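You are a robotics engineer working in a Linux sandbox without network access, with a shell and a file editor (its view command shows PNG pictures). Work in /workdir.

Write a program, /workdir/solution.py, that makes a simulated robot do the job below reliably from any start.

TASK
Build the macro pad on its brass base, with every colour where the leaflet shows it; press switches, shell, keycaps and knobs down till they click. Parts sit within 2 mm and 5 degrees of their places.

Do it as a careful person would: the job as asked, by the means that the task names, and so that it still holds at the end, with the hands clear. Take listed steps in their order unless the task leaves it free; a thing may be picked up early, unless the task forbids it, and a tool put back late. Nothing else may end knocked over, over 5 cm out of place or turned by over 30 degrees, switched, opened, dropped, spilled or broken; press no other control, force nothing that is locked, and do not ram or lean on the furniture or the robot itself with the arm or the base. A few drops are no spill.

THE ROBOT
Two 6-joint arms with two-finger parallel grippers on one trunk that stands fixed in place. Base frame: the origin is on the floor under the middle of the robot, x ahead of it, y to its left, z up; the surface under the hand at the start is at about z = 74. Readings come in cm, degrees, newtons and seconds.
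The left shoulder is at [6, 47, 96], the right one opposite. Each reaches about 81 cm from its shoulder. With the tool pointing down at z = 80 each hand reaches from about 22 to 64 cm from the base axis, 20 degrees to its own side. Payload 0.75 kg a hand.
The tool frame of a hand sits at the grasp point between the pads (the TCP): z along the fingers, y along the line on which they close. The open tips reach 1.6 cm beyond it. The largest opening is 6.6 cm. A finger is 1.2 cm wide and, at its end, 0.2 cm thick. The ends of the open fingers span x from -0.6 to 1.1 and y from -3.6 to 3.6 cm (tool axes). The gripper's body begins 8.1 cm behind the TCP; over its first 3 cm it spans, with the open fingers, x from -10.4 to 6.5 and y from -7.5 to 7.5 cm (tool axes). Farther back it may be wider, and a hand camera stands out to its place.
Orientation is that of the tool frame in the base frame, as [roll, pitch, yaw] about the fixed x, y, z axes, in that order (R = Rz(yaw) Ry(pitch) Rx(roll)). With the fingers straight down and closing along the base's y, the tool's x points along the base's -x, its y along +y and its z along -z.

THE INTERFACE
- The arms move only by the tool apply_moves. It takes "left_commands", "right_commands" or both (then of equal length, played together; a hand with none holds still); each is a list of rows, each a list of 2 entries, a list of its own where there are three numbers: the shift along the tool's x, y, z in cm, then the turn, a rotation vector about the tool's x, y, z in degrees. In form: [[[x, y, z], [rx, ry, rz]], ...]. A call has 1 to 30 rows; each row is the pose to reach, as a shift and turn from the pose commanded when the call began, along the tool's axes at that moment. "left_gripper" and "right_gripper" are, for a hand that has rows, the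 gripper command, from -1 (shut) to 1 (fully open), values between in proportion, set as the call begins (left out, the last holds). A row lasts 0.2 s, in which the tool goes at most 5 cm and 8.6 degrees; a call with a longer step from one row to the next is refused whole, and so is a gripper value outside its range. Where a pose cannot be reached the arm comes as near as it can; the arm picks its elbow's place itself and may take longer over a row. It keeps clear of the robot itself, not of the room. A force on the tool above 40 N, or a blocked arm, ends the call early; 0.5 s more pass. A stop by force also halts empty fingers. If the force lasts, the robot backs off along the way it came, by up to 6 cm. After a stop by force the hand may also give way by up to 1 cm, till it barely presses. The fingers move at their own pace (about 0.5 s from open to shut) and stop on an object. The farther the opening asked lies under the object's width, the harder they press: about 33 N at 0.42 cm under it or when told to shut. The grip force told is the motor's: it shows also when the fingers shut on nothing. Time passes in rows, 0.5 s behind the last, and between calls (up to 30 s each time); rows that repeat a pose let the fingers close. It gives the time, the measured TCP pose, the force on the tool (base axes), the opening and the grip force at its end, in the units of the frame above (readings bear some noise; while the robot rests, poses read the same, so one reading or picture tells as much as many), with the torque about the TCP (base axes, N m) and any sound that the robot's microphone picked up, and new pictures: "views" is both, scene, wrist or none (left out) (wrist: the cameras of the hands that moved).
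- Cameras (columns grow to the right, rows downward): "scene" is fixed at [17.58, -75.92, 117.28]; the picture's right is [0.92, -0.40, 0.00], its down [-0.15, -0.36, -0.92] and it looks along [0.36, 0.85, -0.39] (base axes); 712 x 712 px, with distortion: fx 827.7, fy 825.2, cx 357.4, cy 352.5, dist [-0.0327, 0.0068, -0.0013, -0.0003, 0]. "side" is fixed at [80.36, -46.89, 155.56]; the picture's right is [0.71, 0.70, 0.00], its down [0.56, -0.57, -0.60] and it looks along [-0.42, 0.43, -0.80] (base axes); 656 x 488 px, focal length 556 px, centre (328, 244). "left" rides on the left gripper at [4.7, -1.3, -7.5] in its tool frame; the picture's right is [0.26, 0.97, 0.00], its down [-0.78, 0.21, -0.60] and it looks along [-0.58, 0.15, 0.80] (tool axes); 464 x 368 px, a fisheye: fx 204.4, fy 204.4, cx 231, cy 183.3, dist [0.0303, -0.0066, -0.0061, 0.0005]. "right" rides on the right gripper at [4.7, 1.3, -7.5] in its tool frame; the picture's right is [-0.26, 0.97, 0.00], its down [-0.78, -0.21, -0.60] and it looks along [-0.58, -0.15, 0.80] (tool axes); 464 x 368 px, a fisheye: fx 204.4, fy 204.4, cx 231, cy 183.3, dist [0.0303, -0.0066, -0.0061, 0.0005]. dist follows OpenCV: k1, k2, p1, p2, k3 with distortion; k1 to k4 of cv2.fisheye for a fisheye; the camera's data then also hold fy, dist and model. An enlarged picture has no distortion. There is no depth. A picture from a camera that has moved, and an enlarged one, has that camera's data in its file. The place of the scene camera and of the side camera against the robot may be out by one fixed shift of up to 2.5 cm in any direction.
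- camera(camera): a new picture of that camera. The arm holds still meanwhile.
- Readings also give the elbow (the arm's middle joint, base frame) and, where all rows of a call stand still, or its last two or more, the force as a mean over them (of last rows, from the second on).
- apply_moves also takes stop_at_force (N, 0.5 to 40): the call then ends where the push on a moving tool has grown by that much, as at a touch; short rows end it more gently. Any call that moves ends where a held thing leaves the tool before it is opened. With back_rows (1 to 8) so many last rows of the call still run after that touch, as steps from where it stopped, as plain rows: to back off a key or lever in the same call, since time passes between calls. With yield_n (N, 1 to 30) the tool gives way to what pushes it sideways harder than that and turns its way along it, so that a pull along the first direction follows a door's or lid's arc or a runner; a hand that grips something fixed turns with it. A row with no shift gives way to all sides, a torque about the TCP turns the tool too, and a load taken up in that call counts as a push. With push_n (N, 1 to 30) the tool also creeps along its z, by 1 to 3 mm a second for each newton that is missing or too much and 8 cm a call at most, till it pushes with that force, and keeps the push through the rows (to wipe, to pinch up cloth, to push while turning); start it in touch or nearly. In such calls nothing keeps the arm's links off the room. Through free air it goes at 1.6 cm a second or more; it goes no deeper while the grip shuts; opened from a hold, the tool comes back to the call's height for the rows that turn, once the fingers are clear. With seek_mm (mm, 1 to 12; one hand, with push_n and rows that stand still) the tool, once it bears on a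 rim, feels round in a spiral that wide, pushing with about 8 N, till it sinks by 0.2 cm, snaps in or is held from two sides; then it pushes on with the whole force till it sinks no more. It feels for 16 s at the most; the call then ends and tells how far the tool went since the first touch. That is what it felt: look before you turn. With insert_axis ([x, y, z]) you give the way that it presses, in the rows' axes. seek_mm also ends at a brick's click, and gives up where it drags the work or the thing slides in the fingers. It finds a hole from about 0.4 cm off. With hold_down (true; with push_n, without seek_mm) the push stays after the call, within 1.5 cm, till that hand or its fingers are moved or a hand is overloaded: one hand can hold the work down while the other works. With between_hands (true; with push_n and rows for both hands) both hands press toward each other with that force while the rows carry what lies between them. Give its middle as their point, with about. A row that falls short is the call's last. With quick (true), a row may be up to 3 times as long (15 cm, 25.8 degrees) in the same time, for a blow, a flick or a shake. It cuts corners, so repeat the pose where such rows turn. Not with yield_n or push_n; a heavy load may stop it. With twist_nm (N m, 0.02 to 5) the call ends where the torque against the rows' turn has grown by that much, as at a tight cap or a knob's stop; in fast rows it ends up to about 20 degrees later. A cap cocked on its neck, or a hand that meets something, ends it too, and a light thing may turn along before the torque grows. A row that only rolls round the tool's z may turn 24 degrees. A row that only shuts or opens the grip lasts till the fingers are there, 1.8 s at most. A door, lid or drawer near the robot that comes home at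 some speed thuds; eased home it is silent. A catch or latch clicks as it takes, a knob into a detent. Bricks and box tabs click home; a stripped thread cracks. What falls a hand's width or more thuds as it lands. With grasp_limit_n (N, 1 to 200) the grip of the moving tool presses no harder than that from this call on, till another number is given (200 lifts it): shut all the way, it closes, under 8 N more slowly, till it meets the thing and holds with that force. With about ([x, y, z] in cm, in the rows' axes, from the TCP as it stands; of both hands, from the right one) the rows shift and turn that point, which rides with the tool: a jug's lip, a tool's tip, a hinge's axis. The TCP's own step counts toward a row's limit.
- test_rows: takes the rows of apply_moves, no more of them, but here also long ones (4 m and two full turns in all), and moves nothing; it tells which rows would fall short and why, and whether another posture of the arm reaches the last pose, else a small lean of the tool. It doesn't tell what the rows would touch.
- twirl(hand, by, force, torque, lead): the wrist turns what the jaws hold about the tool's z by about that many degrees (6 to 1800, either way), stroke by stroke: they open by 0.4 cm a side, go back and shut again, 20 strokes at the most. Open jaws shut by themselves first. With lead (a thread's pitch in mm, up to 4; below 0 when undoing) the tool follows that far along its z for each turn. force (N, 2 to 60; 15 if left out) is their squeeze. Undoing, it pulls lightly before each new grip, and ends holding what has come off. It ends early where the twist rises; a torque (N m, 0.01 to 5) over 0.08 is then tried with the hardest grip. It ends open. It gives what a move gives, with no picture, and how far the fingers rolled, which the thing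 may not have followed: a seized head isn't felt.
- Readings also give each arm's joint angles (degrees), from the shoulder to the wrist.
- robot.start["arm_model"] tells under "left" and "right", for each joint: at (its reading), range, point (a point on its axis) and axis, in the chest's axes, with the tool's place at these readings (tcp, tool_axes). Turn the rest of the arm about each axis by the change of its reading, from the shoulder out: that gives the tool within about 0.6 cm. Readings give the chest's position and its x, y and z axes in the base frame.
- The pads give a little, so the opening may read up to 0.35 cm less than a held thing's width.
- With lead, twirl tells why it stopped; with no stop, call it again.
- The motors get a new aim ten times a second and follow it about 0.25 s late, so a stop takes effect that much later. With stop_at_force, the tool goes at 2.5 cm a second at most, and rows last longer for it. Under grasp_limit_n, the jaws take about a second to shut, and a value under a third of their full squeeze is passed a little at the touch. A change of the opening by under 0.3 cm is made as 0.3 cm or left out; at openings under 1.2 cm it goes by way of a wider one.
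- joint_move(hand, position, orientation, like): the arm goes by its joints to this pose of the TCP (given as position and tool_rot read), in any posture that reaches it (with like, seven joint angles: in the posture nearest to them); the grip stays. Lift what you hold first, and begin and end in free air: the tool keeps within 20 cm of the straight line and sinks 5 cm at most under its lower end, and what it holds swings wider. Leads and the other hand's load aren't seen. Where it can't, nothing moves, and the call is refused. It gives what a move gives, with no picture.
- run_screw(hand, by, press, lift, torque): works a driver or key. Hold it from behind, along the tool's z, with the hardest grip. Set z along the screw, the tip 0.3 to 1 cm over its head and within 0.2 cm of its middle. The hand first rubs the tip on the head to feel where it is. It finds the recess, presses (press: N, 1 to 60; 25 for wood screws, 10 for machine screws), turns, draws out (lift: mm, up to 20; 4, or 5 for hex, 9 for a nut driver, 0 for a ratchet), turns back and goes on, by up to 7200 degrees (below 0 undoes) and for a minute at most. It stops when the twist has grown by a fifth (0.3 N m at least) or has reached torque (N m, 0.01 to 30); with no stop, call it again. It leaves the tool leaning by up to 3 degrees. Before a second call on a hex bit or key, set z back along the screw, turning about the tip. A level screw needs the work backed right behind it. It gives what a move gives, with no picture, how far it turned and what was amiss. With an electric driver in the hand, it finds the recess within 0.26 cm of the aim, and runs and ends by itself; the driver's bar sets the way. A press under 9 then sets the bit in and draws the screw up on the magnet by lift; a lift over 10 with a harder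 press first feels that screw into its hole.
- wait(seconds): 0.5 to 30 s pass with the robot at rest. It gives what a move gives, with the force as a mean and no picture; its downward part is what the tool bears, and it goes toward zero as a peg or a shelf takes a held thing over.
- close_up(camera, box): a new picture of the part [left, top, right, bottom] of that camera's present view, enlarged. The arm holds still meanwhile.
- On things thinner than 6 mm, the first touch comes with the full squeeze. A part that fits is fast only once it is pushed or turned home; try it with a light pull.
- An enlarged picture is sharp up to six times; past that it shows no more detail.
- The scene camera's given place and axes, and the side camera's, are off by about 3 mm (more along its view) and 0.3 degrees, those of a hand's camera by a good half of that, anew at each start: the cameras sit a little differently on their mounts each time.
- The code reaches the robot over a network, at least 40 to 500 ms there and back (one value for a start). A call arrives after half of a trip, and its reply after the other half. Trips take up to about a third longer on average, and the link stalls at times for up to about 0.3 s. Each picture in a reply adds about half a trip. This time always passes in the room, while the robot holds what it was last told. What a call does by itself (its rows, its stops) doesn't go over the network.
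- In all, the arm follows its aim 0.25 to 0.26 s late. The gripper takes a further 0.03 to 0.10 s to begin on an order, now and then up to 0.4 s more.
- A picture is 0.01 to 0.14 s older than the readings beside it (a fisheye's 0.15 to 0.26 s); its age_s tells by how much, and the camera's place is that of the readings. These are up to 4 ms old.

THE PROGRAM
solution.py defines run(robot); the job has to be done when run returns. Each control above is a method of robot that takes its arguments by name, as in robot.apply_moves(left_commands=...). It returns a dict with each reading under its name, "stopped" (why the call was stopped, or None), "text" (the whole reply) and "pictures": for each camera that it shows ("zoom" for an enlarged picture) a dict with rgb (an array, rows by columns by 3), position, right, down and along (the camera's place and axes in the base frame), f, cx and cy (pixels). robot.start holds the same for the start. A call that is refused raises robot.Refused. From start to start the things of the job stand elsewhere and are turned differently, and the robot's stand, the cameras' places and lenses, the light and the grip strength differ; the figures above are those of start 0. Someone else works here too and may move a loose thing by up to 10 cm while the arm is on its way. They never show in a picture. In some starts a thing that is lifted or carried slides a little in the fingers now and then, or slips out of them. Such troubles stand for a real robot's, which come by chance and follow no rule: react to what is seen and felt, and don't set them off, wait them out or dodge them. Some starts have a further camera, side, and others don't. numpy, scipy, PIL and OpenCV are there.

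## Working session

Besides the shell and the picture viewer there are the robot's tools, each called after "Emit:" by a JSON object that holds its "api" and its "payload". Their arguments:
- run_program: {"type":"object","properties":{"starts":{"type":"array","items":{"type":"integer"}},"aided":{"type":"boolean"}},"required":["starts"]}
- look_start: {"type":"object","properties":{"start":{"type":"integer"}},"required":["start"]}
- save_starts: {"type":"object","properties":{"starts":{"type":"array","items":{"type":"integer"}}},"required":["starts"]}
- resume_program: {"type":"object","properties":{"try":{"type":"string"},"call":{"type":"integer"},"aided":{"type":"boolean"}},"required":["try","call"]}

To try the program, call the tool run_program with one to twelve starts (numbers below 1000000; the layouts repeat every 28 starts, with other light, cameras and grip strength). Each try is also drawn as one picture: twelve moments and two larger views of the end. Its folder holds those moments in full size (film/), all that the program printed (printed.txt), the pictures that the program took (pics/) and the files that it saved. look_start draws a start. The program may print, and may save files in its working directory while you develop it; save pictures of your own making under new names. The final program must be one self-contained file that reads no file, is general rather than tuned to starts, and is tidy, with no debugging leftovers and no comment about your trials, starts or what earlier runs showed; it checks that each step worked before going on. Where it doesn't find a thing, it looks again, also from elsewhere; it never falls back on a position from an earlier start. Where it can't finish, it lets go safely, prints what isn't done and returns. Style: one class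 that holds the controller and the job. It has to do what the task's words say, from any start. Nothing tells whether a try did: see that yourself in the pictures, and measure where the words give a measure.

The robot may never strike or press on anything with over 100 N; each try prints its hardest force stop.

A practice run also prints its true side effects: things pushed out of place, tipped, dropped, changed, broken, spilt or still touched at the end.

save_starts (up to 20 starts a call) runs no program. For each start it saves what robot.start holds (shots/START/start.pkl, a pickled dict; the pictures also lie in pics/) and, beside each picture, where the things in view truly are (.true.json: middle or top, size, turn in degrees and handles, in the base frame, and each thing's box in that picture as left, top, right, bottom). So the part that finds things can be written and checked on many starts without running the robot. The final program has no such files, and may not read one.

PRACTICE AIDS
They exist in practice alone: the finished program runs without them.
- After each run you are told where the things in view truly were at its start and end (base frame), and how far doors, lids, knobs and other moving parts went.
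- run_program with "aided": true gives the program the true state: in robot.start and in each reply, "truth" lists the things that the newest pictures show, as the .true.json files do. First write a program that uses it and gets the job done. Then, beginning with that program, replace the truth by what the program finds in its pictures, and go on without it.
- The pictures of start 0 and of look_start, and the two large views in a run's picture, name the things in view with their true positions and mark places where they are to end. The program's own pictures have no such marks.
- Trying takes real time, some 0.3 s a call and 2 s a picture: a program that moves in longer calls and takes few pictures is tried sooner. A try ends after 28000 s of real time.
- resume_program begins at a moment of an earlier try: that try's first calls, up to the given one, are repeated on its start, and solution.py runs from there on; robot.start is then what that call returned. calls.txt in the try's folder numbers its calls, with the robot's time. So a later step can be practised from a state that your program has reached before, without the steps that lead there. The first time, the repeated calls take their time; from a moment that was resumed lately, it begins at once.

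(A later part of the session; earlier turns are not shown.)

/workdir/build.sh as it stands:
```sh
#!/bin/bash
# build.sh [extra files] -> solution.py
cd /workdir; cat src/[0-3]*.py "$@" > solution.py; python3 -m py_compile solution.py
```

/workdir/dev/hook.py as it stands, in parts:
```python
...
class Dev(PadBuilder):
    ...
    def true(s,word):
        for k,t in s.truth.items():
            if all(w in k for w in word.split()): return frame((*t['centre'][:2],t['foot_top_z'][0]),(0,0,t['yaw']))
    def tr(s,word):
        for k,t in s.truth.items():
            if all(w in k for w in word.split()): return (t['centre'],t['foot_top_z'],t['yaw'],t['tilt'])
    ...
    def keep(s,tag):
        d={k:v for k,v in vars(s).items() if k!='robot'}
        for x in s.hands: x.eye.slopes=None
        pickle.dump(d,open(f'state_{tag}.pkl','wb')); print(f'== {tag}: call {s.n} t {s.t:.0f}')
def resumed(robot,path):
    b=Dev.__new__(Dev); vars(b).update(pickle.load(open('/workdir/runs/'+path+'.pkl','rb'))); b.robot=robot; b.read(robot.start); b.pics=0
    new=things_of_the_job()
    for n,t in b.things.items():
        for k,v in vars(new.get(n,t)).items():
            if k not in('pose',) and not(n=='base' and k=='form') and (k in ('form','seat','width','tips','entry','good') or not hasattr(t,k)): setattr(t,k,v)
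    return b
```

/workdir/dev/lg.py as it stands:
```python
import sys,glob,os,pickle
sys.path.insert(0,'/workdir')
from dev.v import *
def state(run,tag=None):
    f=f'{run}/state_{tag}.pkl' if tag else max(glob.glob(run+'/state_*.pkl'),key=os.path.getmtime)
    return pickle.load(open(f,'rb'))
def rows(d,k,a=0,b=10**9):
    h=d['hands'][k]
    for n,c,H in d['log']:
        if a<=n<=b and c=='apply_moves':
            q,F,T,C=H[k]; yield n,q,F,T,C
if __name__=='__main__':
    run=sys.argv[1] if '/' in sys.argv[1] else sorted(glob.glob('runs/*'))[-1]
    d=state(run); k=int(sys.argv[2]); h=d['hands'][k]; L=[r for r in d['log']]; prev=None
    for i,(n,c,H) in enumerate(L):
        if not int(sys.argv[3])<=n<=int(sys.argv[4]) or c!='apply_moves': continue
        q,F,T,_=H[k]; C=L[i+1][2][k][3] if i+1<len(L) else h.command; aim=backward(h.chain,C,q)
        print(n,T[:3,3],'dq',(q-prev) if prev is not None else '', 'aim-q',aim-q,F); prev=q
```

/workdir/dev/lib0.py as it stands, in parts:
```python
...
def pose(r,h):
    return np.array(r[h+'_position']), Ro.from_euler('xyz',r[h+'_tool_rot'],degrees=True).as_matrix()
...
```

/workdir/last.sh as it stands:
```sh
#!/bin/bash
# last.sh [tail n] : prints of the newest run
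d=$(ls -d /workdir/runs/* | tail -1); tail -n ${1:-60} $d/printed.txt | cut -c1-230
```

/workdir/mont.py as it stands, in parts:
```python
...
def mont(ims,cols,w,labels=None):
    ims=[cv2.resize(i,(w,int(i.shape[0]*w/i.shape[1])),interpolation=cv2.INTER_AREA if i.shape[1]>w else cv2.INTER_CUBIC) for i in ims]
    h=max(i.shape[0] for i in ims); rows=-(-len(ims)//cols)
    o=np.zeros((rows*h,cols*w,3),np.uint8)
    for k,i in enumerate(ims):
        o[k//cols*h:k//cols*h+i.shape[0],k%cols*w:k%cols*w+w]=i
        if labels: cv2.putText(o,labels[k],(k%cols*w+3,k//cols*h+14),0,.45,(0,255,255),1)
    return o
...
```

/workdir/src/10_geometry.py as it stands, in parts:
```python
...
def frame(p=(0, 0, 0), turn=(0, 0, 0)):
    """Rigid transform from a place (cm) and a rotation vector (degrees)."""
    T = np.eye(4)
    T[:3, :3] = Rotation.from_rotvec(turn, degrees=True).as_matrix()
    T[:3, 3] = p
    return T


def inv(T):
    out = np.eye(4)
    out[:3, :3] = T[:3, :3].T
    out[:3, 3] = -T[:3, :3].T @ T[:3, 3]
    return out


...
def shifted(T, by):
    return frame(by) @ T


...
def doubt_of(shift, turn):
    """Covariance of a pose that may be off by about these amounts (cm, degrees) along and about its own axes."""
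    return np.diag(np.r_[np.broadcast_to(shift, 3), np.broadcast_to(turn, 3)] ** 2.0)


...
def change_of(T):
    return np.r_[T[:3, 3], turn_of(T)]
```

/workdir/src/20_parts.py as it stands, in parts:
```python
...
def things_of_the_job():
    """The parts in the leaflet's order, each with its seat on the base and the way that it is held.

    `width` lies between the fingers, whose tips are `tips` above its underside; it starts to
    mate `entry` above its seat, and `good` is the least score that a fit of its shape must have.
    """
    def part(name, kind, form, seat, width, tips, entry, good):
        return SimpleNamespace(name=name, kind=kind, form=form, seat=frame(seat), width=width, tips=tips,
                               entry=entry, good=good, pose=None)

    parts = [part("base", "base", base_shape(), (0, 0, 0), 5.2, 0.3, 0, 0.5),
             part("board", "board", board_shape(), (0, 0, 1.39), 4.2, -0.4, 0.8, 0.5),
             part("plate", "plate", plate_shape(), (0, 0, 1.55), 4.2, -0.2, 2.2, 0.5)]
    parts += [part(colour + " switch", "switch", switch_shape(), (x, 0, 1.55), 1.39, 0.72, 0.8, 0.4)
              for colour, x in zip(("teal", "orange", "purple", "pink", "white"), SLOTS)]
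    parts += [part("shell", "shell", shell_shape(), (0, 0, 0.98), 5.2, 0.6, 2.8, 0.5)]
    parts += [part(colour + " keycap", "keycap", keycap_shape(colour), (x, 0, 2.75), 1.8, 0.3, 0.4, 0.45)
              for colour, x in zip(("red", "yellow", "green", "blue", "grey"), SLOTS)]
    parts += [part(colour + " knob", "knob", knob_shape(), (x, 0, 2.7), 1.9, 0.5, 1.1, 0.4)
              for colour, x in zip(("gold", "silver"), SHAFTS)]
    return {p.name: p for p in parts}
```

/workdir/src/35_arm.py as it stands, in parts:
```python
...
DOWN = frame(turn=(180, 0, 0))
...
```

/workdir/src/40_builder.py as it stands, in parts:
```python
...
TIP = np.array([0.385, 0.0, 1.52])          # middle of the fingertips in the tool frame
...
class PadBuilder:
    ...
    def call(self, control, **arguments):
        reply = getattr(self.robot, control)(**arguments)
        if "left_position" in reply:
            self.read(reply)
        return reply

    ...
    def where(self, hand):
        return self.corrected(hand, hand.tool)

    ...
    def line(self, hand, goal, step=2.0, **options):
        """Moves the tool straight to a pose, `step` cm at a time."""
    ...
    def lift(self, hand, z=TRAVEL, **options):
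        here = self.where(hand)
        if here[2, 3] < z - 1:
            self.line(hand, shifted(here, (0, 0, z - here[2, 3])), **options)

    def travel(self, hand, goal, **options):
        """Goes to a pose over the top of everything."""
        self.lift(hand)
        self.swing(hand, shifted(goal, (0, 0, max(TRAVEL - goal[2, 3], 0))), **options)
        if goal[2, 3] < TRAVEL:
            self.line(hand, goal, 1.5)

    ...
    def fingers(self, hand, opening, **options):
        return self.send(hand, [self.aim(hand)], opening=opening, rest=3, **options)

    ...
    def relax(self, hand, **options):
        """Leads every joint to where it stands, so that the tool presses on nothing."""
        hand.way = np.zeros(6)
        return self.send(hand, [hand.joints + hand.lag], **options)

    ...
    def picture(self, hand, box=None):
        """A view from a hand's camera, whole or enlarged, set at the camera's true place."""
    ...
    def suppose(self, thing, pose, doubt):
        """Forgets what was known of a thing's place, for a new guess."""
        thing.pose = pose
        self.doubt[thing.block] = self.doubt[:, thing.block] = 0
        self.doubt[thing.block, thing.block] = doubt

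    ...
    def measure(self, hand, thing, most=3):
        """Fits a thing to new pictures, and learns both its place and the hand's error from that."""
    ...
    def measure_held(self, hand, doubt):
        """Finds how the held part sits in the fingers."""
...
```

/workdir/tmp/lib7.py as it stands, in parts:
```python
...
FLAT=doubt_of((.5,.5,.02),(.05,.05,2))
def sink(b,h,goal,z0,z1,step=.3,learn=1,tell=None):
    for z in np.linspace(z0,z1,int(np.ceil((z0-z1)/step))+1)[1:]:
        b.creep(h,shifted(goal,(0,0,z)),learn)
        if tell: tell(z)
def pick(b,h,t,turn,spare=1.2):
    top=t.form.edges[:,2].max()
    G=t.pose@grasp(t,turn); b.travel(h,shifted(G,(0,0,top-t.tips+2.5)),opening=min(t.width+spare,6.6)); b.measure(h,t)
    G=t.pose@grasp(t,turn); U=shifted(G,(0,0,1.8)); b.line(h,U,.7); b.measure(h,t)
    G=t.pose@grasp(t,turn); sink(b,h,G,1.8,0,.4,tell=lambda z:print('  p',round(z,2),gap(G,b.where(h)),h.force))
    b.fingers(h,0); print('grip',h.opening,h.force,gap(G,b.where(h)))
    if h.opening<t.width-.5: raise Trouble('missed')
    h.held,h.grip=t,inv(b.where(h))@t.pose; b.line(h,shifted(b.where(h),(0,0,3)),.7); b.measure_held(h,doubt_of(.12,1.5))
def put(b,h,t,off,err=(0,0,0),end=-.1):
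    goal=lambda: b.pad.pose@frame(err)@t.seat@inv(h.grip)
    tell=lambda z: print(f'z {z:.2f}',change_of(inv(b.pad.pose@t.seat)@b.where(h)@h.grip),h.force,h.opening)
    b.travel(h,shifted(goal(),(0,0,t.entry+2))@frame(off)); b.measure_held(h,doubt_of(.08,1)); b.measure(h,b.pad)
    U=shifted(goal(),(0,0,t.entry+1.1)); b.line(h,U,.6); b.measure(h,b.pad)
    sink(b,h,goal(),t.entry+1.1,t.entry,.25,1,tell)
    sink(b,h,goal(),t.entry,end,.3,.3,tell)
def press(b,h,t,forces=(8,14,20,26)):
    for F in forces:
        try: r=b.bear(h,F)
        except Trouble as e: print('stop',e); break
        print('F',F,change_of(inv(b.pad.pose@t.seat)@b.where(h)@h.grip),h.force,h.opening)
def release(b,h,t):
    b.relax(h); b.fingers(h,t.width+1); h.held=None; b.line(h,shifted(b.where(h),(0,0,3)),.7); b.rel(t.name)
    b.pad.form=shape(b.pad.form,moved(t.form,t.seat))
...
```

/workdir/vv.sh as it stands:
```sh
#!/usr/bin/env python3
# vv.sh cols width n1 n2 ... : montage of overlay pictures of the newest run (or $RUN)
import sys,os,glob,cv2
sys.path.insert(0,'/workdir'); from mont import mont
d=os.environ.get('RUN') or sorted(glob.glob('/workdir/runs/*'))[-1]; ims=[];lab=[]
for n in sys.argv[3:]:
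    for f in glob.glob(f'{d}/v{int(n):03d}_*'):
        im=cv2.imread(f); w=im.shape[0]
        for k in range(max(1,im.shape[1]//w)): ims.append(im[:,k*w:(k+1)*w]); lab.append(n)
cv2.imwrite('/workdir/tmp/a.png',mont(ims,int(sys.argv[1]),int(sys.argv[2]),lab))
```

```bash
cd /workdir && ./last.sh 100 | cut -c1-150
```

```text
  [12] v1 base [ 48.84  15.22  74.31  -1.29   1.78 -87.29] d [-0.16  0.22  0.31 -1.24  1.81  2.69] 0.65 n1055 0.4s
  [17] v2 base [ 48.99  15.3   74.19   0.44   0.28 -88.66] d [-0.04  0.05  0.19  0.44  0.28  0.32] 0.73 n1180 0.2s
  [27] v3 base [ 28.58  -1.25  74.03   0.01   0.11 -89.7 ] d [-0.02  0.08  0.03  0.01  0.11 -0.19] 0.66 n1174 0.3s
[ 0.04 -0.2  -0.44  1.96 -1.31 -2.57]
== base: call 27 t 42
  [32] v4 board [ 55.04  41.46  74.99   0.23   0.01 -89.42] d [ 0.04 -0.04 -0.21  0.23  0.01  0.58] 0.80 n771 0.2s
  [35] v5 board [ 55.05  41.48  75.19   0.14   0.14 -89.35] d [ 0.02  0.03 -0.    0.13  0.14  0.14] 0.77 n779 0.1s
  p 1.44 [-0.13  0.02  1.22  0.06 -0.   -0.06] [-1.4  0.5  0.5]
  p 1.08 [ 0.13  0.06  1.   -0.03 -0.6   0.04] [0.6 0.3 1.1]
  p 0.72 [ 0.05  0.04  0.81  0.17 -0.4   0.05] [-2.1  1.3  1.4]
  p 0.36 [-0.01  0.03  0.4   0.06 -0.21  0.14] [-1.5  0.1  1.3]
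  p 0.0 [ 0.02  0.02  0.01  0.06 -0.31  0.14] [-0.4 -0.7  1. ]
grip 4.09 [-2.8  0.5  3.3] [ 0.02 -0.   -0.01 -0.04 -0.31  0.14]
  [44] v6 held board [ 55.18  41.49  78.39   0.18   0.1  -89.14] d [ 0.01 -0.01 -0.01  0.07  0.2   0.07] 0.71 n702 0.2s
  [49] v7 held board [ 24.61  -1.18  78.01   0.2    0.28 -89.91] d [ 0.   -0.   -0.01 -0.01  0.07 -0.01] 0.79 n704 0.1s
  [51] v8 base [ 28.63  -1.25  74.19   0.09  -0.49 -89.71] d [ 0.04  0.03  0.19  0.09 -0.49  0.12] 0.76 n423 0.2s
  [54] v9 base [ 28.57  -1.28  74.01  -0.03  -0.08 -89.87] d [-0.02 -0.01 -0.   -0.03 -0.08 -0.04] 0.65 n280 0.1s
z 1.68 [0.01 0.14 1.6  0.17 0.26 0.33] [-1.3  5.   0.6] 4.09
z 1.46 [ 0.05 -0.01  1.55 -0.23  0.17 -0.07] [-0.9  0.7  0.8] 4.09
z 1.24 [ 0.06 -0.03  1.24 -0.23  0.06 -0.07] [0.6 0.1 0.6] 4.09
z 1.02 [ 0.08 -0.01  1.09 -0.23  0.07 -0.07] [-0.2  0.3  1. ] 4.09
z 0.80 [-0.04  0.06  0.64 -0.03  0.67 -0.05] [-2.1  4.4  0.4] 4.09
z 0.50 [ 0.01 -0.05  0.52 -0.13  0.46  0.24] [-0.7  3.3  2.6] 4.09
z 0.20 [ 0.06 -0.01  0.4  -0.03  0.36  0.14] [-0.8  1.   0.7] 4.09
z -0.10 [ 0.06  0.02  0.12 -0.03  0.26  0.13] [-0.4  0.5  2.8] 4.09
F 6 [ 0.06  0.04  0.05 -0.03  0.26  0.13] [ 1.4 -3.  11.4] 4.09
TRUE board [0.  0.  1.5 0. ] tilt 0 base [ 28.4  -1.7 -90. ]
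  [71] v10 base [ 28.54  -1.3   74.07  -0.06   0.5  -89.93] d [-0.04 -0.03  0.06 -0.06  0.5  -0.  ] 0.72 n1577 0.2s
== board: call 71 t 98
  [76] v11 plate [ 63.12  41.41  75.    -0.32  -0.07 -90.44] d [ 0.02 -0.09 -0.2  -0.32 -0.07 -0.43] 0.88 n924 0.2s
  [79] v12 plate [ 63.11  41.47  75.18  -0.01  -0.04 -90.38] d [-0.    0.02 -0.02 -0.   -0.04  0.01] 0.88 n811 0.1s
  p 1.44 [-0.21 -0.05  1.21  0.01  0.51  0.09] [-0.8 -0.3  0.6]
  p 1.08 [ 0.01 -0.02  0.93 -0.09  0.02 -0.21] [0.9 0.4 0.7]
  p 0.72 [-0.05  0.02  0.57 -0.09  0.32 -0.01] [-6.5  0.4  1.5]
  p 0.36 [-0.14  0.03  0.23  0.01  0.61  0.19] [-5.9  0.9  1.1]
  p 0.0 [ 0.13  0.    0.07 -0.09 -0.18 -0.21] [ 2.2 -0.5  1. ]
grip 4.09 [0.1 0.9 2.5] [ 0.11 -0.02  0.04 -0.19 -0.08 -0.22]
  [88] v13 held plate [ 63.13  41.4   78.04  -0.02   0.37 -90.4 ] d [ 0.1  -0.02 -0.   -0.02  0.07 -0.02] 0.87 n783 0.2s
== plate_held: call 88 t 122
  [93] v14 held plate [ 24.54  -1.2   80.    -0.6   -0.07 -90.02] d [-0.   -0.   -0.   -0.    0.01 -0.03] 0.81 n784 0.2s
  [95] v15 base [ 28.62  -1.26  74.21   0.34  -0.31 -89.98] d [ 0.03  0.01  0.19  0.34 -0.31  0.1 ] 0.75 n519 0.2s
  [98] v16 base [ 28.57  -1.29  74.03  -0.16  -0.06 -90.34] d [-0.02 -0.02  0.01 -0.17 -0.05 -0.28] 0.58 n286 0.4s
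z 3.08 [-0.    0.05  3.26  0.02 -0.02  0.07] [-1.3  4.   0.2] 4.09
z 2.86 [ 0.14  0.07  3.09  0.12 -0.32 -0.04] [-0.8  2.   1.1] 4.09
z 2.64 [ 0.03 -0.05  2.63 -0.07  0.09 -0.33] [-0.3  2.1  1.6] 4.09
z 2.42 [-0.03  0.04  2.4  -0.07  0.28 -0.12] [-1.   2.9  0.4] 4.09
z 2.20 [-0.08 -0.    2.11 -0.18  0.47  0.18] [-2.   4.8  1.2] 4.09
z 1.91 [ 0.12  0.08  2.09  0.02 -0.02 -0.03] [-0.6  2.5  1.3] 4.09
z 1.62 [ 0.01  0.03  1.69 -0.07  0.29 -0.22] [-1.7  3.6 -0.2] 4.09
z 1.34 [-0.04  0.    1.47 -0.17  0.49 -0.21] [-2.4  4.1 -0.1] 4.09
z 1.05 [-0.03  0.02  1.13 -0.27  0.59 -0.21] [-1.6  3.4  1.9] 4.09
z 0.76 [ 0.01  0.03  0.89 -0.18  0.47  0.18] [-0.7  0.8  0.8] 4.09
z 0.48 [ 0.07  0.02  0.66 -0.18  0.38 -0.02] [-0.1  0.5  0.9] 4.09
z 0.19 [ 0.01  0.03  0.29 -0.18  0.48 -0.02] [-0.4  1.2  1.7] 4.09
z -0.10 [ 0.05  0.03  0.09 -0.17  0.48 -0.12] [0.2 1.8 3.6] 4.09
F 6 [ 0.04  0.04  0.06 -0.17  0.48 -0.12] [ 2.  -2.7 13.6] 4.09
F 12 [ 0.04  0.04  0.06 -0.07  0.38 -0.12] [ 1.9 -4.2 17.3] 4.09
TRUE plate [0.1 0.  1.7 0. ] tilt 0 base [ 28.4  -1.7 -90. ]
  [121] v17 base [ 28.56  -1.3   74.06   0.1    0.4  -90.37] d [-0.03 -0.03  0.04  0.1   0.4  -0.15] 0.69 n1792 0.3s
== plate: call 123 t 168
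```

```bash
cd /workdir
python3 dev/lg.py - 0 80 85;  python3 dev/lg.py - 0 96 112; python3 -c "
import sys; sys.path.insert(0,'/workdir')
from dev.lg import *
d=state('runs/021_start9'); h=d['hands'][0]; print(h.lag,h.band)"
```

```text
80 [62.85 41.21 77.95] dq  aim-q [-0.21 -0.4  -0.4   0.12  0.16 -0.41] [-0.8 -0.3  0.6]
81 [63.07 41.24 77.67] dq [-0.06  0.38 -0.22  0.03 -0.66 -0.37] aim-q [-0.18 -0.76 -0.18  0.09 -0.1  -0.12] [0.9 0.4 0.7]
82 [63.01 41.28 77.31] dq [-0.05  0.45 -0.18  0.04  0.03  0.13] aim-q [-0.13 -0.89  0.    0.05 -0.26  0.34] [-6.5  0.4  1.5]
83 [62.92 41.29 76.97] dq [ 0.02  0.37 -0.06 -0.05 -0.01  0.22] aim-q [ 0.08 -0.94  0.06  0.1  -0.52  0.12] [-5.9  0.9  1.1]
84 [63.19 41.26 76.81] dq [ 0.01  0.13  0.04 -0.01 -0.97 -0.39] aim-q [ 0.09 -0.78  0.02  0.11 -0.02  0.05] [ 2.2 -0.5  1. ]
85 [63.17 41.24 76.78] dq [-0.02  0.07 -0.07  0.12  0.09 -0.05] aim-q [ 0.11 -0.84  0.09 -0.   -0.12  0.1 ] [0.1 0.9 2.5]
96 [28.6  -1.38 80.65] dq  aim-q [-0.03 -0.55 -0.71 -0.16  0.27 -0.1 ] [-3.2  4.4  0.4]
99 [28.59 -1.49 80.59] dq [ 0.08  0.16 -0.19 -0.06 -0.1  -0.1 ] aim-q [ 0.17 -0.61 -0.52 -0.1  -0.45 -0.18] [-1.3  4.   0.2]
100 [28.6  -1.63 80.42] dq [ 0.05  0.2  -0.03  0.03 -0.48 -0.08] aim-q [ 0.15 -0.42 -0.49 -0.13 -0.1  -0.1 ] [-0.8  2.   1.1]
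101 [28.49 -1.53 79.96] dq [ 0.05  0.46  0.06  0.03 -0.07 -0.26] aim-q [ 0.1  -0.51 -0.55 -0.15  0.25  0.16] [-0.3  2.1  1.6]
102 [28.58 -1.47 79.73] dq [-0.09  0.31 -0.13 -0.08 -0.    0.15] aim-q [-0.07 -0.61 -0.42 -0.07 -0.32  0.4 ] [-1.   2.9  0.4]
103 [28.54 -1.43 79.44] dq [ 0.01  0.32 -0.01  0.03 -0.09  0.3 ] aim-q [ 0.18 -0.68 -0.41 -0.1  -0.34  0.17] [-2.   4.8  1.2]
104 [28.62 -1.61 79.42] dq [ 0.    0.04 -0.04  0.01 -0.53 -0.22] aim-q [ 0.2  -0.47 -0.37 -0.11 -0.11 -0.11] [-0.6  2.5  1.3]
105 [28.57 -1.51 79.02] dq [ 0.01  0.38  0.1  -0.03 -0.16 -0.18] aim-q [ 0.19 -0.49 -0.47 -0.08  0.05  0.07] [-1.7  3.6 -0.2]
106 [28.54 -1.47 78.8 ] dq [ 0.01  0.27 -0.07  0.02  0.02  0.  ] aim-q [ 0.18 -0.49 -0.4  -0.09 -0.53  0.46] [-2.4  4.1 -0.1]
107 [28.56 -1.48 78.46] dq [-0.03  0.46 -0.2   0.06 -0.13 -0.06] aim-q [ 0.21 -0.59 -0.2  -0.15 -0.62  0.55] [-1.6  3.4  1.9]
108 [28.57 -1.52 78.22] dq [ 0.02  0.21  0.08 -0.04 -0.43  0.43] aim-q [ 0.19 -0.4  -0.28 -0.11 -0.28  0.16] [-0.7  0.8  0.8]
109 [28.56 -1.57 77.99] dq [ 0.02  0.25 -0.01  0.04 -0.33 -0.2 ] aim-q [ 0.17 -0.36 -0.27 -0.15 -0.3  -0.11] [-0.1  0.5  0.9]
110 [28.57 -1.52 77.62] dq [-0.02  0.35  0.09 -0.04 -0.34 -0.01] aim-q [ 0.19 -0.37 -0.36 -0.11 -0.22 -0.1 ] [-0.4  1.2  1.7]
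111 [28.57 -1.56 77.42] dq [ 0.02  0.28 -0.13 -0.   -0.14 -0.08] aim-q [ 0.17 -0.36 -0.23 -0.11 -0.45 -0.02] [0.2 1.8 3.6]
112 [28.58 -1.55 77.39] dq [-0.01  0.02  0.02  0.   -0.04 -0.02] aim-q [ 0.06  0.26  0.5  -0.01 -0.07  0.1 ] [ 2.  -2.7 13.6]
[ 0.07 -1.52 -0.27 -0.05 -0.12  0.2 ] [0.13 1.2  0.3  0.1  0.25 0.22]
```

```bash
cd /workdir && cat > tmp/e8.py <<'E'
def run(robot):
    b=resumed(robot,'021_start9/state_plate'); L,R=b.hands; base=b.pad
    P=b.true('key tray'); g=frame((0,-8.6,.7))@DOWN@frame(-TIP)
    b.travel(R,shifted(P@g,(0,0,6)),opening=3.5); b.picture(R); b.line(R,P@g,.8); b.fingers(R,0); print('rim',R.opening,R.force)
    b.line(R,frame((43.5,-20.5,74.05),(0,0,-90))@g,.8,learn=0); print(R.force); b.relax(R); b.fingers(R,3.5); b.lift(R); b.picture(R); b.call('camera',camera='scene')
    print(b.tr('key tray'))
    for n,t in b.things.items():
        if t.kind in('switch','keycap','knob'): b.suppose(t,b.true(n),FLAT)
    for t in b.things.values():
        if t.kind=='switch': t.pose[2,3]=75.2
    b.keep('hauled')
    t=b.things['teal switch']; pick(b,R,t,0); b.keep('teal_held'); put(b,R,t,(0,-2,0),end=.1); press(b,R,t); release(b,R,t); b.measure(R,base); b.keep('teal')
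E
sed -i 's/(0, 0, 1.39), 4.2, -0.4/(0, 0, 1.45), 4.2, -0.4/; s/(0, 0, 1.55), 4.2, -0.2/(0, 0, 1.61), 4.2, -0.2/; s/(x, 0, 1.55), 1.39/(x, 0, 1.61), 1.39/' src/20_parts.py; ./build.sh src/40_builder.py dev/hook.py tmp/lib7.py tmp/e8.py
```

```text
(no output)
```

Emit:
{"api": "resume_program", "payload": {"try": "021_start9", "call": 123, "aided": true}}

```text
start 9: the program ran to its end; ended at 241 s after 52 calls; force stops 0; side effects: none; picture: runs/022_start9/film.png
truly, at the start (base frame, cm): green pad board middle [55.0, 41.5, 76.4], turned -90.0 degrees; silver pad plate middle [63.1, 41.5, 75.4], turned -90.0 degrees; cream pad shell middle [45.2, 41.8, 76.1], turned -101.0 degrees; teal pad switch middle [56.5, -15.7, 75.8], turned -90.0 degrees; orange pad switch middle [56.5, -3.1, 75.8], turned -90.0 degrees; purple pad switch middle [56.5, -19.9, 75.8], turned -90.0 degrees; pink pad switch middle [56.5, -7.3, 75.8], turned -90.0 degrees; white pad switch middle [56.5, -11.5, 75.8], turned -90.0 degrees; red pad keycap middle [51.5, -7.1, 75.0], turned -90.0 degrees; yellow pad keycap middle [51.5, -20.3, 75.0], turned -90.0 degrees; green pad keycap middle [51.5, -11.5, 75.0], turned -90.0 degrees; blue pad keycap middle [51.5, -2.7, 75.0], turned -90.0 degrees; grey pad keycap middle [51.5, -15.9, 75.0], turned -90.0 degrees; gold pad knob middle [46.5, -15.0, 75.1], turned -90.0 degrees; silver pad knob middle [46.5, -8.0, 75.1], turned -90.0 degrees; black key parts tray middle [51.5, -11.5, 74.7], turned -90.0 degrees
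truly, at the end (base frame, cm): green pad board middle [28.4, -1.7, 76.7], turned -90.0 degrees; silver pad plate middle [28.4, -1.7, 76.0], turned -90.0 degrees; cream pad shell middle [45.2, 41.8, 76.1], turned -101.0 degrees; teal pad switch middle [28.4, 4.7, 76.3], turned -90.0 degrees; orange pad switch middle [48.6, -12.1, 75.8], turned -90.0 degrees; purple pad switch middle [48.5, -28.9, 75.8], turned -91.0 degrees; pink pad switch middle [48.6, -16.3, 75.8], turned -91.0 degrees; white pad switch middle [48.5, -20.5, 75.8], turned -90.0 degrees; red pad keycap middle [43.4, -16.1, 75.0], turned -90.0 degrees; yellow pad keycap middle [43.1, -29.3, 75.0], turned -90.0 degrees; green pad keycap middle [43.4, -20.5, 75.0], turned -91.0 degrees; blue pad keycap middle [43.5, -11.7, 75.0], turned -91.0 degrees; grey pad keycap middle [43.5, -24.9, 75.0], turned -91.0 degrees; gold pad knob middle [38.5, -24.0, 75.1], turned -90.0 degrees; silver pad knob middle [39.0, -13.1, 75.1], turned -87.0 degrees; brass pad base middle [28.4, -1.7, 75.1], turned -90.0 degrees
rim 0.25 [ 1.7  1.6 10.5]
[ 2.7  2.4 -5.3]
([43.5, -20.5, 74.7], [74.0, 75.4], -90.0, 0)
== hauled: call 134 t 188
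  [137] v18 teal switch [ 48.44 -24.75  75.42   1.2    0.98 -89.86] d [-0.16 -0.05  0.22  1.21  0.97  1.15] 0.58 n417 0.2s
  [139] v19 teal switch [ 48.56 -24.79  75.23  -0.18   0.14 -90.61] d [ 0.    0.    0.03 -0.18  0.14 -0.06] 0.50 n473 0.1s
  p 1.44 [-0.04 -0.06  1.29  0.05 -0.19 -0.09] [-0.9  0.4  2.3]
  p 1.08 [-0.02  0.04  0.98  0.15 -0.29  0.01] [-0.5 -0.2  1.1]
  p 0.72 [-0.06  0.03  0.73  0.05 -0.19  0.11] [-1.4  0.2  0.9]
  p 0.36 [-0.11 -0.02  0.27 -0.15  0.11  0.11] [-2.1 -1.6  0.3]
  p 0.0 [-0.09 -0.05 -0.01 -0.15  0.01  0.01] [-2.6 -0.6  1.7]
grip 1.24 [-1.8 -1.1  1.8] [-0.05 -0.05 -0.03 -0.05  0.01  0.01]
  [147] v20 held teal switch [ 48.51 -24.92  78.12  -0.86  -0.51 -90.42] d [-0.04  0.05 -0.05 -0.76 -0.61  0.16] 0.44 n334 0.6s
== teal_held: call 147 t 206
  [151] v21 held teal switch [ 30.65   5.22  78.37   0.25   0.05 -90.06] d [ 0.    0.   -0.02  0.15  0.08  0.03] 0.51 n339 0.2s
  [152] v22 base [ 28.4   -1.84  74.33   0.2    0.62 -89.28] d [-0.19 -0.56  0.31  0.21  0.63  1.04] 0.70 n719 0.3s
  [155] v23 base [ 28.49  -1.46  74.1    0.3    0.08 -90.47] d [-0.03 -0.02  0.07  0.29  0.08 -0.2 ] 0.65 n1135 0.3s
z 1.68 [ 0.11 -0.03  1.48 -0.05 -0.3  -0.04] [ 1.8  4.2 -1. ] 1.21
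z 1.46 [-0.02  0.06  1.45 -0.25  0.1   0.08] [-2.3 -4.6  0.4] 1.21
z 1.24 [-0.03  0.05  1.3  -0.15 -0.    0.07] [-1.4 -4.4  0.8] 1.21
z 1.02 [-0.17  0.    1.13  0.06  0.2   0.08] [-1.4 -2.2  0.6] 1.21
z 0.80 [ 0.2   0.01  0.71 -0.35 -0.69 -0.25] [-2.4 -3.2  0.4] 1.21
z 0.57 [ 0.06 -0.03  0.46 -0.25 -0.5   0.16] [-0.5 -2.4  0.8] 1.21
z 0.33 [-0.04 -0.02  0.25 -0.04 -0.39 -0.14] [-1.7 -4.9  1.2] 1.21
z 0.10 [-0.02  0.01  0.16  0.05 -0.3  -0.04] [-0.1  2.3  1.9] 1.21
   SOUND 164 heard: snap
F 8 [-0.04  0.   -0.07  0.06 -0.2  -0.04] [ 1.9  4.3 11.8] 1.21
F 14 [-0.05 -0.01 -0.09  0.06 -0.2  -0.03] [ 1.1  2.9 17.8] 1.21
F 20 [-0.04 -0.   -0.1   0.15 -0.2   0.06] [ 1.9  4.2 21.8] 1.21
F 26 [-0.01 -0.02 -0.26  0.26 -0.1   0.07] [ 1.5  5.  28. ] 1.24
TRUE teal switch [-6.4  0.   1.4  0. ] tilt 0 base [ 28.4  -1.7 -90. ]
  [175] v24 base [ 28.55  -1.38  74.04   0.23   0.11 -90.11] d [0.03 0.07 0.01 0.21 0.1  0.13] 0.62 n1527 0.2s
== teal: call 175 t 240
```

```bash
cd /workdir && ls runs/022_start9/pics | grep -v json | tr '\n' ' '; python3 - <<'E'
import cv2,glob,sys
sys.path.insert(0,'/workdir'); from mont import mont
d='runs/022_start9'
fs=sorted(glob.glob(d+'/pics/*_right.png'))[:3]
ims=[cv2.imread(f) for f in fs]; print(fs)
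ims=[cv2.copyMakeBorder(i,48,48,0,0,0) for i in ims]
for n in (18,19,20): ims.append(cv2.imread(glob.glob(f'{d}/v{n:03d}_*')[0])[:,:464])
cv2.imwrite('tmp/a.png',mont(ims,3,380,[str(i) for i in range(len(ims))]))
E
```

```text
152_right.png 160_right.png 161_scene.png 164_zoom.png 166_zoom.png 175_zoom.png 180_zoom.png 181_zoom.png 183_zoom.png 184_zoom.png 202_left.png 203_right.png 204_scene.png 205_zoom.png 206_zoom.png ['runs/022_start9/pics/152_right.png', 'runs/022_start9/pics/160_right.png', 'runs/022_start9/pics/203_right.png']
```

View /workdir/tmp/a.png

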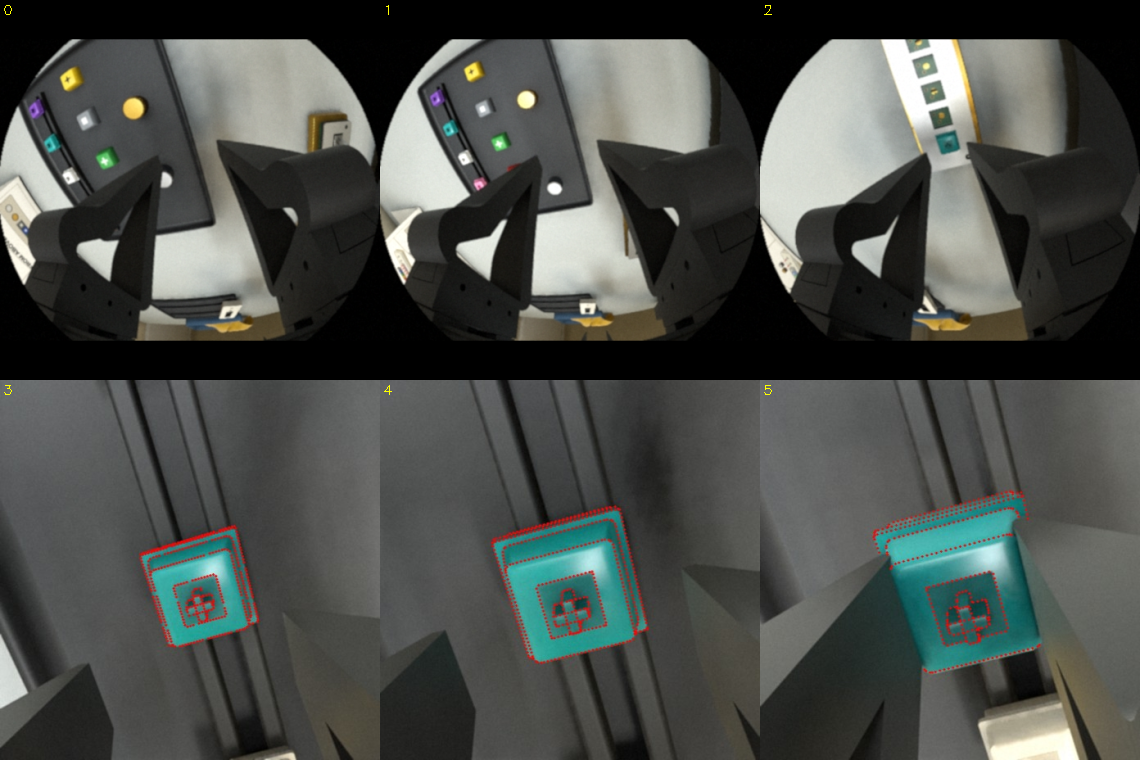

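```bash
cd /workdir && sed -i "s/; sink(b,h,G,1.8,0,.4,tell=lambda z:print('  p',round(z,2),gap(G,b.where(h)),h.force))/; sink(b,h,G,1.8,0,.4)/" tmp/lib7.py && cat > tmp/e9.py <<'E'
def put2(b,h,t,err,yaw=0):
    goal=lambda: b.pad.pose@t.seat@frame(err,(0,0,yaw))@inv(h.grip)
    tell=lambda z: print(f'z {z:.2f}',change_of(inv(b.pad.pose@t.seat)@b.where(h)@h.grip),h.force) if z<1.1 else None
    b.travel(h,shifted(goal(),(0,0,t.entry+2))@frame((0,-2,0))); b.measure_held(h,doubt_of(.08,1)); b.measure(h,b.pad)
    U=shifted(goal(),(0,0,t.entry+1.1)); b.line(h,U,.6); b.measure(h,b.pad)
    sink(b,h,goal(),t.entry+1.1,-.1,.3,.7,tell)
def run(robot):
    b=resumed(robot,'022_start9/state_teal'); L,R=b.hands; base=b.pad
    for n,err,yaw in (('orange',(0,.15,0),0),('purple',(.18,0,0),0),('pink',(0,0,0),5),('white',(0,-.27,0),0)):
        t=b.things[n+' switch']; pick(b,R,t,0); put2(b,R,t,err,yaw); press(b,R,t,(8,14)); release(b,R,t); b.keep(n)
E
./build.sh src/40_builder.py dev/hook.py tmp/lib7.py tmp/e9.py; tail -2 runs/022_start9/calls.txt
```

```text
174 240.6 s close_up
175 240.8 s close_up
```

Emit:
{"api": "resume_program", "payload": {"try": "022_start9", "call": 175, "aided": true}}

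```text
start 9: the program crashed; ended at 361 s after 88 calls; force stops 1, the hardest at 40 N; side effects: mp switch pink is still touched; picture: runs/023_start9/film.png
truly, at the start (base frame, cm): green pad board middle [55.0, 41.5, 76.4], turned -90.0 degrees; silver pad plate middle [63.1, 41.5, 75.4], turned -90.0 degrees; cream pad shell middle [45.2, 41.8, 76.1], turned -101.0 degrees; teal pad switch middle [56.5, -15.7, 75.8], turned -90.0 degrees; orange pad switch middle [56.5, -3.1, 75.8], turned -90.0 degrees; purple pad switch middle [56.5, -19.9, 75.8], turned -90.0 degrees; pink pad switch middle [56.5, -7.3, 75.8], turned -90.0 degrees; white pad switch middle [56.5, -11.5, 75.8], turned -90.0 degrees; red pad keycap middle [51.5, -7.1, 75.0], turned -90.0 degrees; yellow pad keycap middle [51.5, -20.3, 75.0], turned -90.0 degrees; green pad keycap middle [51.5, -11.5, 75.0], turned -90.0 degrees; blue pad keycap middle [51.5, -2.7, 75.0], turned -90.0 degrees; grey pad keycap middle [51.5, -15.9, 75.0], turned -90.0 degrees; gold pad knob middle [46.5, -15.0, 75.1], turned -90.0 degrees; silver pad knob middle [46.5, -8.0, 75.1], turned -90.0 degrees; black key parts tray middle [51.5, -11.5, 74.7], turned -90.0 degrees
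truly, at the end (base frame, cm): green pad board middle [28.3, -1.7, 76.7], turned -90.0 degrees; silver pad plate middle [28.3, -1.8, 76.0], turned -90.0 degrees; cream pad shell middle [45.2, 41.8, 76.1], turned -101.0 degrees; teal pad switch middle [28.3, 4.6, 76.3], turned -90.0 degrees; orange pad switch middle [28.3, 2.7, 76.3], turned -90.0 degrees; purple pad switch middle [28.3, 0.8, 76.3], turned -90.0 degrees; pink pad switch middle [48.6, -16.3, 75.8], turned -92.0 degrees; white pad switch middle [48.5, -20.5, 75.8], turned -90.0 degrees; red pad keycap middle [43.3, -16.1, 75.0], turned -91.0 degrees; yellow pad keycap middle [43.0, -29.3, 75.0], turned -90.0 degrees; green pad keycap middle [43.3, -20.5, 75.0], turned -91.0 degrees; blue pad keycap middle [43.5, -11.7, 75.0], turned -91.0 degrees; grey pad keycap middle [43.4, -24.9, 75.0], turned -91.0 degrees; gold pad knob middle [38.4, -24.0, 75.1], turned -90.0 degrees; silver pad knob middle [39.0, -13.1, 75.1], turned -87.0 degrees; black key parts tray middle [43.5, -20.5, 74.7], turned -91.0 degrees
switch [ 48.61 -28.74  75.19  -0.49  -0.04 -91.63] d [-0.02  0.01  0.   -0.5  -0.04 -0.07] 0.48 n471 0.5s
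grip 1.18 [0.1 0.8 4.1] [0.08 0.02 0.02 0.18 0.12 0.1 ]
  [227] v33 held purple switch [ 48.76 -28.89  78.29  -1.21   0.5  -91.58] d [ 0.06  0.   -0.07 -1.    0.6   0.23] 0.47 n350 0.8s
  [231] v34 held purple switch [ 30.57   1.09  78.33   0.03  -0.09 -90.08] d [ 0.01  0.02 -0.07 -0.05 -0.04 -0.03] 0.46 n345 0.6s
  [233] v35 base [ 28.49  -1.47  74.26   0.12   0.63 -90.39] d [-0.01  0.02  0.21  0.1   0.62 -0.1 ] 0.64 n1235 0.3s
  [236] v36 base [ 28.51  -1.48  74.09  -0.13  -0.06 -90.26] d [ 0.01  0.01  0.03 -0.15 -0.08  0.02] 0.58 n1418 1.0s
z 1.04 [ 0.21 -0.05  0.96  0.1  -0.37  0.07] [-0.1 -1.7  0.2]
z 0.76 [ 0.14  0.1   0.63 -0.1   0.03  0.1 ] [0.  1.6 1.9]
z 0.47 [ 0.33 -0.15  0.51 -0.4  -0.45 -0.32] [-1.9 -2.2  0.1]
z 0.19 [ 0.16 -0.07  0.48 -0.1  -0.06 -0.01] [-1.6 -5.2  5.8]
z -0.10 [ 0.06 -0.03  0.08 -0.1   0.13  0.1 ] [-2.  -3.7  5. ]
   SOUND 244 heard: snap
F 8 [ 0.06 -0.05 -0.06 -0.1   0.13  0.1 ] [ 0.5 -0.5 10.7] 1.18
F 14 [ 0.05 -0.05 -0.06 -0.    0.13  0.2 ] [ 1.   4.3 21.9] 1.18
TRUE purple switch [-2.5 -0.1  1.4  0. ] tilt 0 base [ 28.4  -1.7 -90. ]
== purple: call 251 t 344
  [255] v37 pink switch [ 48.63 -16.22  75.06   0.    -0.37 -91.06] d [ 0.03  0.08 -0.14  0.   -0.37 -0.06] 0.56 n450 0.2s
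  [257] v38 pink switch [ 48.62 -16.22  75.16  -0.26  -0.23 -91.17] d [ 0.01  0.01 -0.03 -0.26 -0.22 -0.11] 0.54 n467 0.1s
Traceback (most recent call last):
  File "solution.py", line 942, in run
    t=b.things[n+' switch']; pick(b,R,t,0); put2(b,R,t,err,yaw); press(b,R,t,(8,14)); release(b,R,t); b.keep(n)
                             ~~~~^^^^^^^^^
  File "solution.py", line 909, in pick
    b.fingers(h,0); print('grip',h.opening,h.force,gap(G,b.where(h)))
    ~~~~~~~~~^^^^^
  File "solution.py", line 709, in fingers
    return self.send(hand, [self.aim(hand)], opening=opening, rest=3, **options)
           ~~~~~~~~~^^^^^^^^^^^^^^^^^^^^^^^^^^^^^^^^^^^^^^^^^^^^^^^^^^^^^^^^^^^^
  File "solution.py", line 650, in send
    raise Trouble(reply["stopped"])
<run_path>.Trouble: stopped in row 1 (right hand): the force on the tool passed its limit at 40 N (the readings are from after the stop); the commanded pose is now the measured one
```

```bash
cd /workdir && ./last.sh 100 | grep -v '^  \[' | cut -c1-150 | head -32
```

```text
grip 1.18 [-3.  -0.8  5.6] [-0.02  0.22  0.14  0.34  0.05 -0.15]
z 1.04 [ 0.05  0.17  1.15 -0.05 -0.22  0.1 ] [0.5 1.9 1.3]
z 0.76 [ 0.16  0.1   0.66 -0.25 -0.72  0.08] [-1.5 -3.4  0.5]
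z 0.47 [ 0.1   0.11  0.51 -0.25 -0.52  0.09] [-1.6 -3.9  2.7]
z 0.19 [-0.08  0.06  0.41 -0.14 -0.2  -0.1 ] [-2.5 -3.7  4.5]
z -0.10 [-0.08  0.06  0.39 -0.14 -0.2  -0.1 ] [-2.2 -3.5 12. ]
   SOUND 206 heard: snap
F 8 [ 0.06 -0.02  0.01 -0.34 -0.6  -0.11] [ 0.5 -0.4 12.9] 0.28
F 14 [ 0.06 -0.01 -0.02 -0.14 -0.61 -0.01] [-1.3  0.1 19.5] 0.28
TRUE orange switch [-4.5  0.   1.4  0. ] tilt 0 base [ 28.4  -1.7 -90. ]
== orange: call 213 t 290
grip 1.18 [0.1 0.8 4.1] [0.08 0.02 0.02 0.18 0.12 0.1 ]
z 1.04 [ 0.21 -0.05  0.96  0.1  -0.37  0.07] [-0.1 -1.7  0.2]
z 0.76 [ 0.14  0.1   0.63 -0.1   0.03  0.1 ] [0.  1.6 1.9]
z 0.47 [ 0.33 -0.15  0.51 -0.4  -0.45 -0.32] [-1.9 -2.2  0.1]
z 0.19 [ 0.16 -0.07  0.48 -0.1  -0.06 -0.01] [-1.6 -5.2  5.8]
z -0.10 [ 0.06 -0.03  0.08 -0.1   0.13  0.1 ] [-2.  -3.7  5. ]
   SOUND 244 heard: snap
F 8 [ 0.06 -0.05 -0.06 -0.1   0.13  0.1 ] [ 0.5 -0.5 10.7] 1.18
F 14 [ 0.05 -0.05 -0.06 -0.    0.13  0.2 ] [ 1.   4.3 21.9] 1.18
TRUE purple switch [-2.5 -0.1  1.4  0. ] tilt 0 base [ 28.4  -1.7 -90. ]
== purple: call 251 t 344
Traceback (most recent call last):
  File "solution.py", line 942, in run
    t=b.things[n+' switch']; pick(b,R,t,0); put2(b,R,t,err,yaw); press(b,R,t,(8,14)); release(b,R,t); b.keep(n)
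                             ~~~~^^^^^^^^^
  File "solution.py", line 909, in pick
    b.fingers(h,0); print('grip',h.opening,h.force,gap(G,b.where(h)))
```

```bash
cd /workdir && grep -E 'held' runs/023_start9/printed.txt | cut -c1-160; python3 dev/lg.py runs/023_start9 1 180 208 | cut -c1-150; ./vv.sh 4 290 27 28 33 38; tail -8 runs/023_start9/calls.txt
```

```text
  [189] v27 held orange switch [ 48.37 -12.02  77.65  -0.61   3.23 -90.6 ] d [-0.11  0.04 -0.28 -0.53  2.93 -0.41] 0.42 n320 0.8s
  [193] v28 held orange switch [ 30.73   3.01  78.63   0.55  -0.18 -89.7 ] d [ 0.01  0.02 -0.03  0.4  -0.22  0.33] 0.50 n315 0.6s
  [227] v33 held purple switch [ 48.76 -28.89  78.29  -1.21   0.5  -91.58] d [ 0.06  0.   -0.07 -1.    0.6   0.23] 0.47 n350 0.8s
  [231] v34 held purple switch [ 30.57   1.09  78.33   0.03  -0.09 -90.08] d [ 0.01  0.02 -0.07 -0.05 -0.04 -0.03] 0.46 n345 0.6s
180 [ 48.63 -12.    79.68] dq  aim-q [ 0.22 -0.69 -0.13 -0.21 -0.52  0.12] [-4.3 -3.4  0.4]
182 [ 48.68 -11.89  79.44] dq [ 0.09  0.22  0.05 -0.1  -0.58  0.12] aim-q [ 0.16 -0.38 -0.19 -0.1  -0.05  0.  ] [-0.9 -0.5  1.6]
183 [ 48.61 -11.92  78.99] dq [ 0.04  0.47 -0.02 -0.04 -0.16 -0.36] aim-q [ 0.12 -0.41 -0.17 -0.06 -0.09 -0.2 ] [-1.5 -1.   0.9]
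184 [ 48.56 -11.98  78.53] dq [-0.11  0.39  0.19  0.29 -0.39 -0.04] aim-q [-0.04 -0.39 -0.36  0.08  0.04  0.39] [-1.  -0.8  1.6]
185 [ 48.51 -11.94  78.21] dq [ 0.06  0.26  0.14  0.01 -0.41  0.24] aim-q [ 0.19 -0.34 -0.5   0.07  0.02  0.22] [-0.8  0.3  0.7]
186 [ 48.53 -11.88  77.98] dq [ 0.04  0.34 -0.21  0.   -0.14  0.03] aim-q [ 0.15 -0.34 -0.29  0.07 -0.31  0.19] [-1.  -0.8  1.2]
187 [ 48.53 -11.71  77.99] dq [ 0.07 -0.09  0.16  0.22 -0.47 -0.03] aim-q [ 0.08 -0.26 -0.45 -0.15  0.16  0.22] [-3.  -0.8  5.6]
188 [ 48.3  -11.84  80.73] dq [ 0.01 -2.82 -0.04  0.05  3.16  0.02] aim-q [ 0.17 -2.65 -1.38 -0.2   0.58  0.41] [-0.1  0.8 -2.3]
190 [ 48.1  -11.74  85.16] dq [ 0.28 -3.23 -2.62 -0.26  6.1   0.61] aim-q [-0.1  -2.91 -0.95 -0.08  0.45 -0.  ] [-0.3 -0.7 -2.2]
191 [30.51  3.29 85.86] dq [24.99 -0.47 -0.5  -2.58 -2.05 25.42] aim-q [ 0.03 -2.46 -0.58 -0.02 -0.08 -0.05] [ 0.5  1.7 -0.4]
192 [30.5   3.13 81.75] dq [-0.16  2.76  2.86  0.3  -5.26 -0.66] aim-q [ 0.04 -0.08 -0.36  0.07  0.08  0.06] [-0.3  1.2  1.4]
196 [28.44  3.17 80.62] dq [ 2.02 -0.1   2.45 -0.21 -1.2   2.68] aim-q [ 0.11 -2.95  0.02 -0.24 -0.19  0.25] [ 3.2  7.1 -1.4]
199 [28.46  3.07 80.35] dq [ 0.02  0.23  0.11 -0.24 -0.11  0.5 ] aim-q [-0.18 -0.42 -0.09 -0.   -0.07 -0.25] [ 0.1 -3.1  1. ]
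200 [28.39  3.19 80.12] dq [ 0.05  0.27 -0.06  0.19 -0.35 -0.52] aim-q [-0.25 -0.5  -0.03  0.23 -0.09 -0.25] [-0.5 -0.5  1.4]
201 [28.48  3.14 80.04] dq [-0.12 -0.02  0.21  0.05 -0.28 -0.14] aim-q [-0.17 -0.2  -0.23  0.19  0.01 -0.11] [0.5 1.9 1.3]
202 [28.42  3.05 79.55] dq [ 0.03  0.62 -0.21 -0.04  0.13  0.04] aim-q [ 0.09 -0.54 -0.03  0.22 -0.56 -0.15] [-1.5 -3.4  0.5]
203 [28.43  3.1  79.4 ] dq [-0.02  0.11  0.1   0.09 -0.39 -0.05] aim-q [ 0.11 -0.33 -0.13  0.13 -0.37 -0.1 ] [-1.6 -3.9  2.7]
204 [28.37  3.27 79.3 ] dq [ 0.12  0.14 -0.07  0.04 -0.39  0.3 ] aim-q [-0.   -0.19 -0.06  0.09 -0.41  0.1 ] [-2.5 -3.7  4.5]
205 [28.37  3.27 79.28] dq [ 0.    0.02  0.01  0.   -0.02 -0.  ] aim-q [-0.29  0.19 -0.07  0.09 -0.6  -0.44] [-2.2 -3.5 12. ]
206 [28.3   3.15 78.9 ] dq [0.01 0.39 0.02 0.01 0.04 0.01] aim-q [-0.08  0.52  0.36 -0.03 -0.15 -0.07] [ 0.5 -0.4 12.9]
207 [28.3   3.15 78.87] dq [ 0.07 -0.04  0.14 -0.2  -0.18  0.04] aim-q [-0.13  1.71  0.62  0.18  0.08 -0.11] [-1.3  0.1 19.5]
208 [28.32  3.23 78.91] dq [-0.    0.08 -0.23  0.05  0.06 -0.02] aim-q [-0.07 -1.49 -0.22 -0.06 -0.18 -0.05] [-1.7 -4.7 -0.3]
256 353.5 s apply_moves
257 353.7 s close_up
258 355.2 s apply_moves
259 356.4 s apply_moves
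260 357.7 s apply_moves
261 359.0 s apply_moves
262 360.3 s apply_moves
263 361.2 s apply_moves
```

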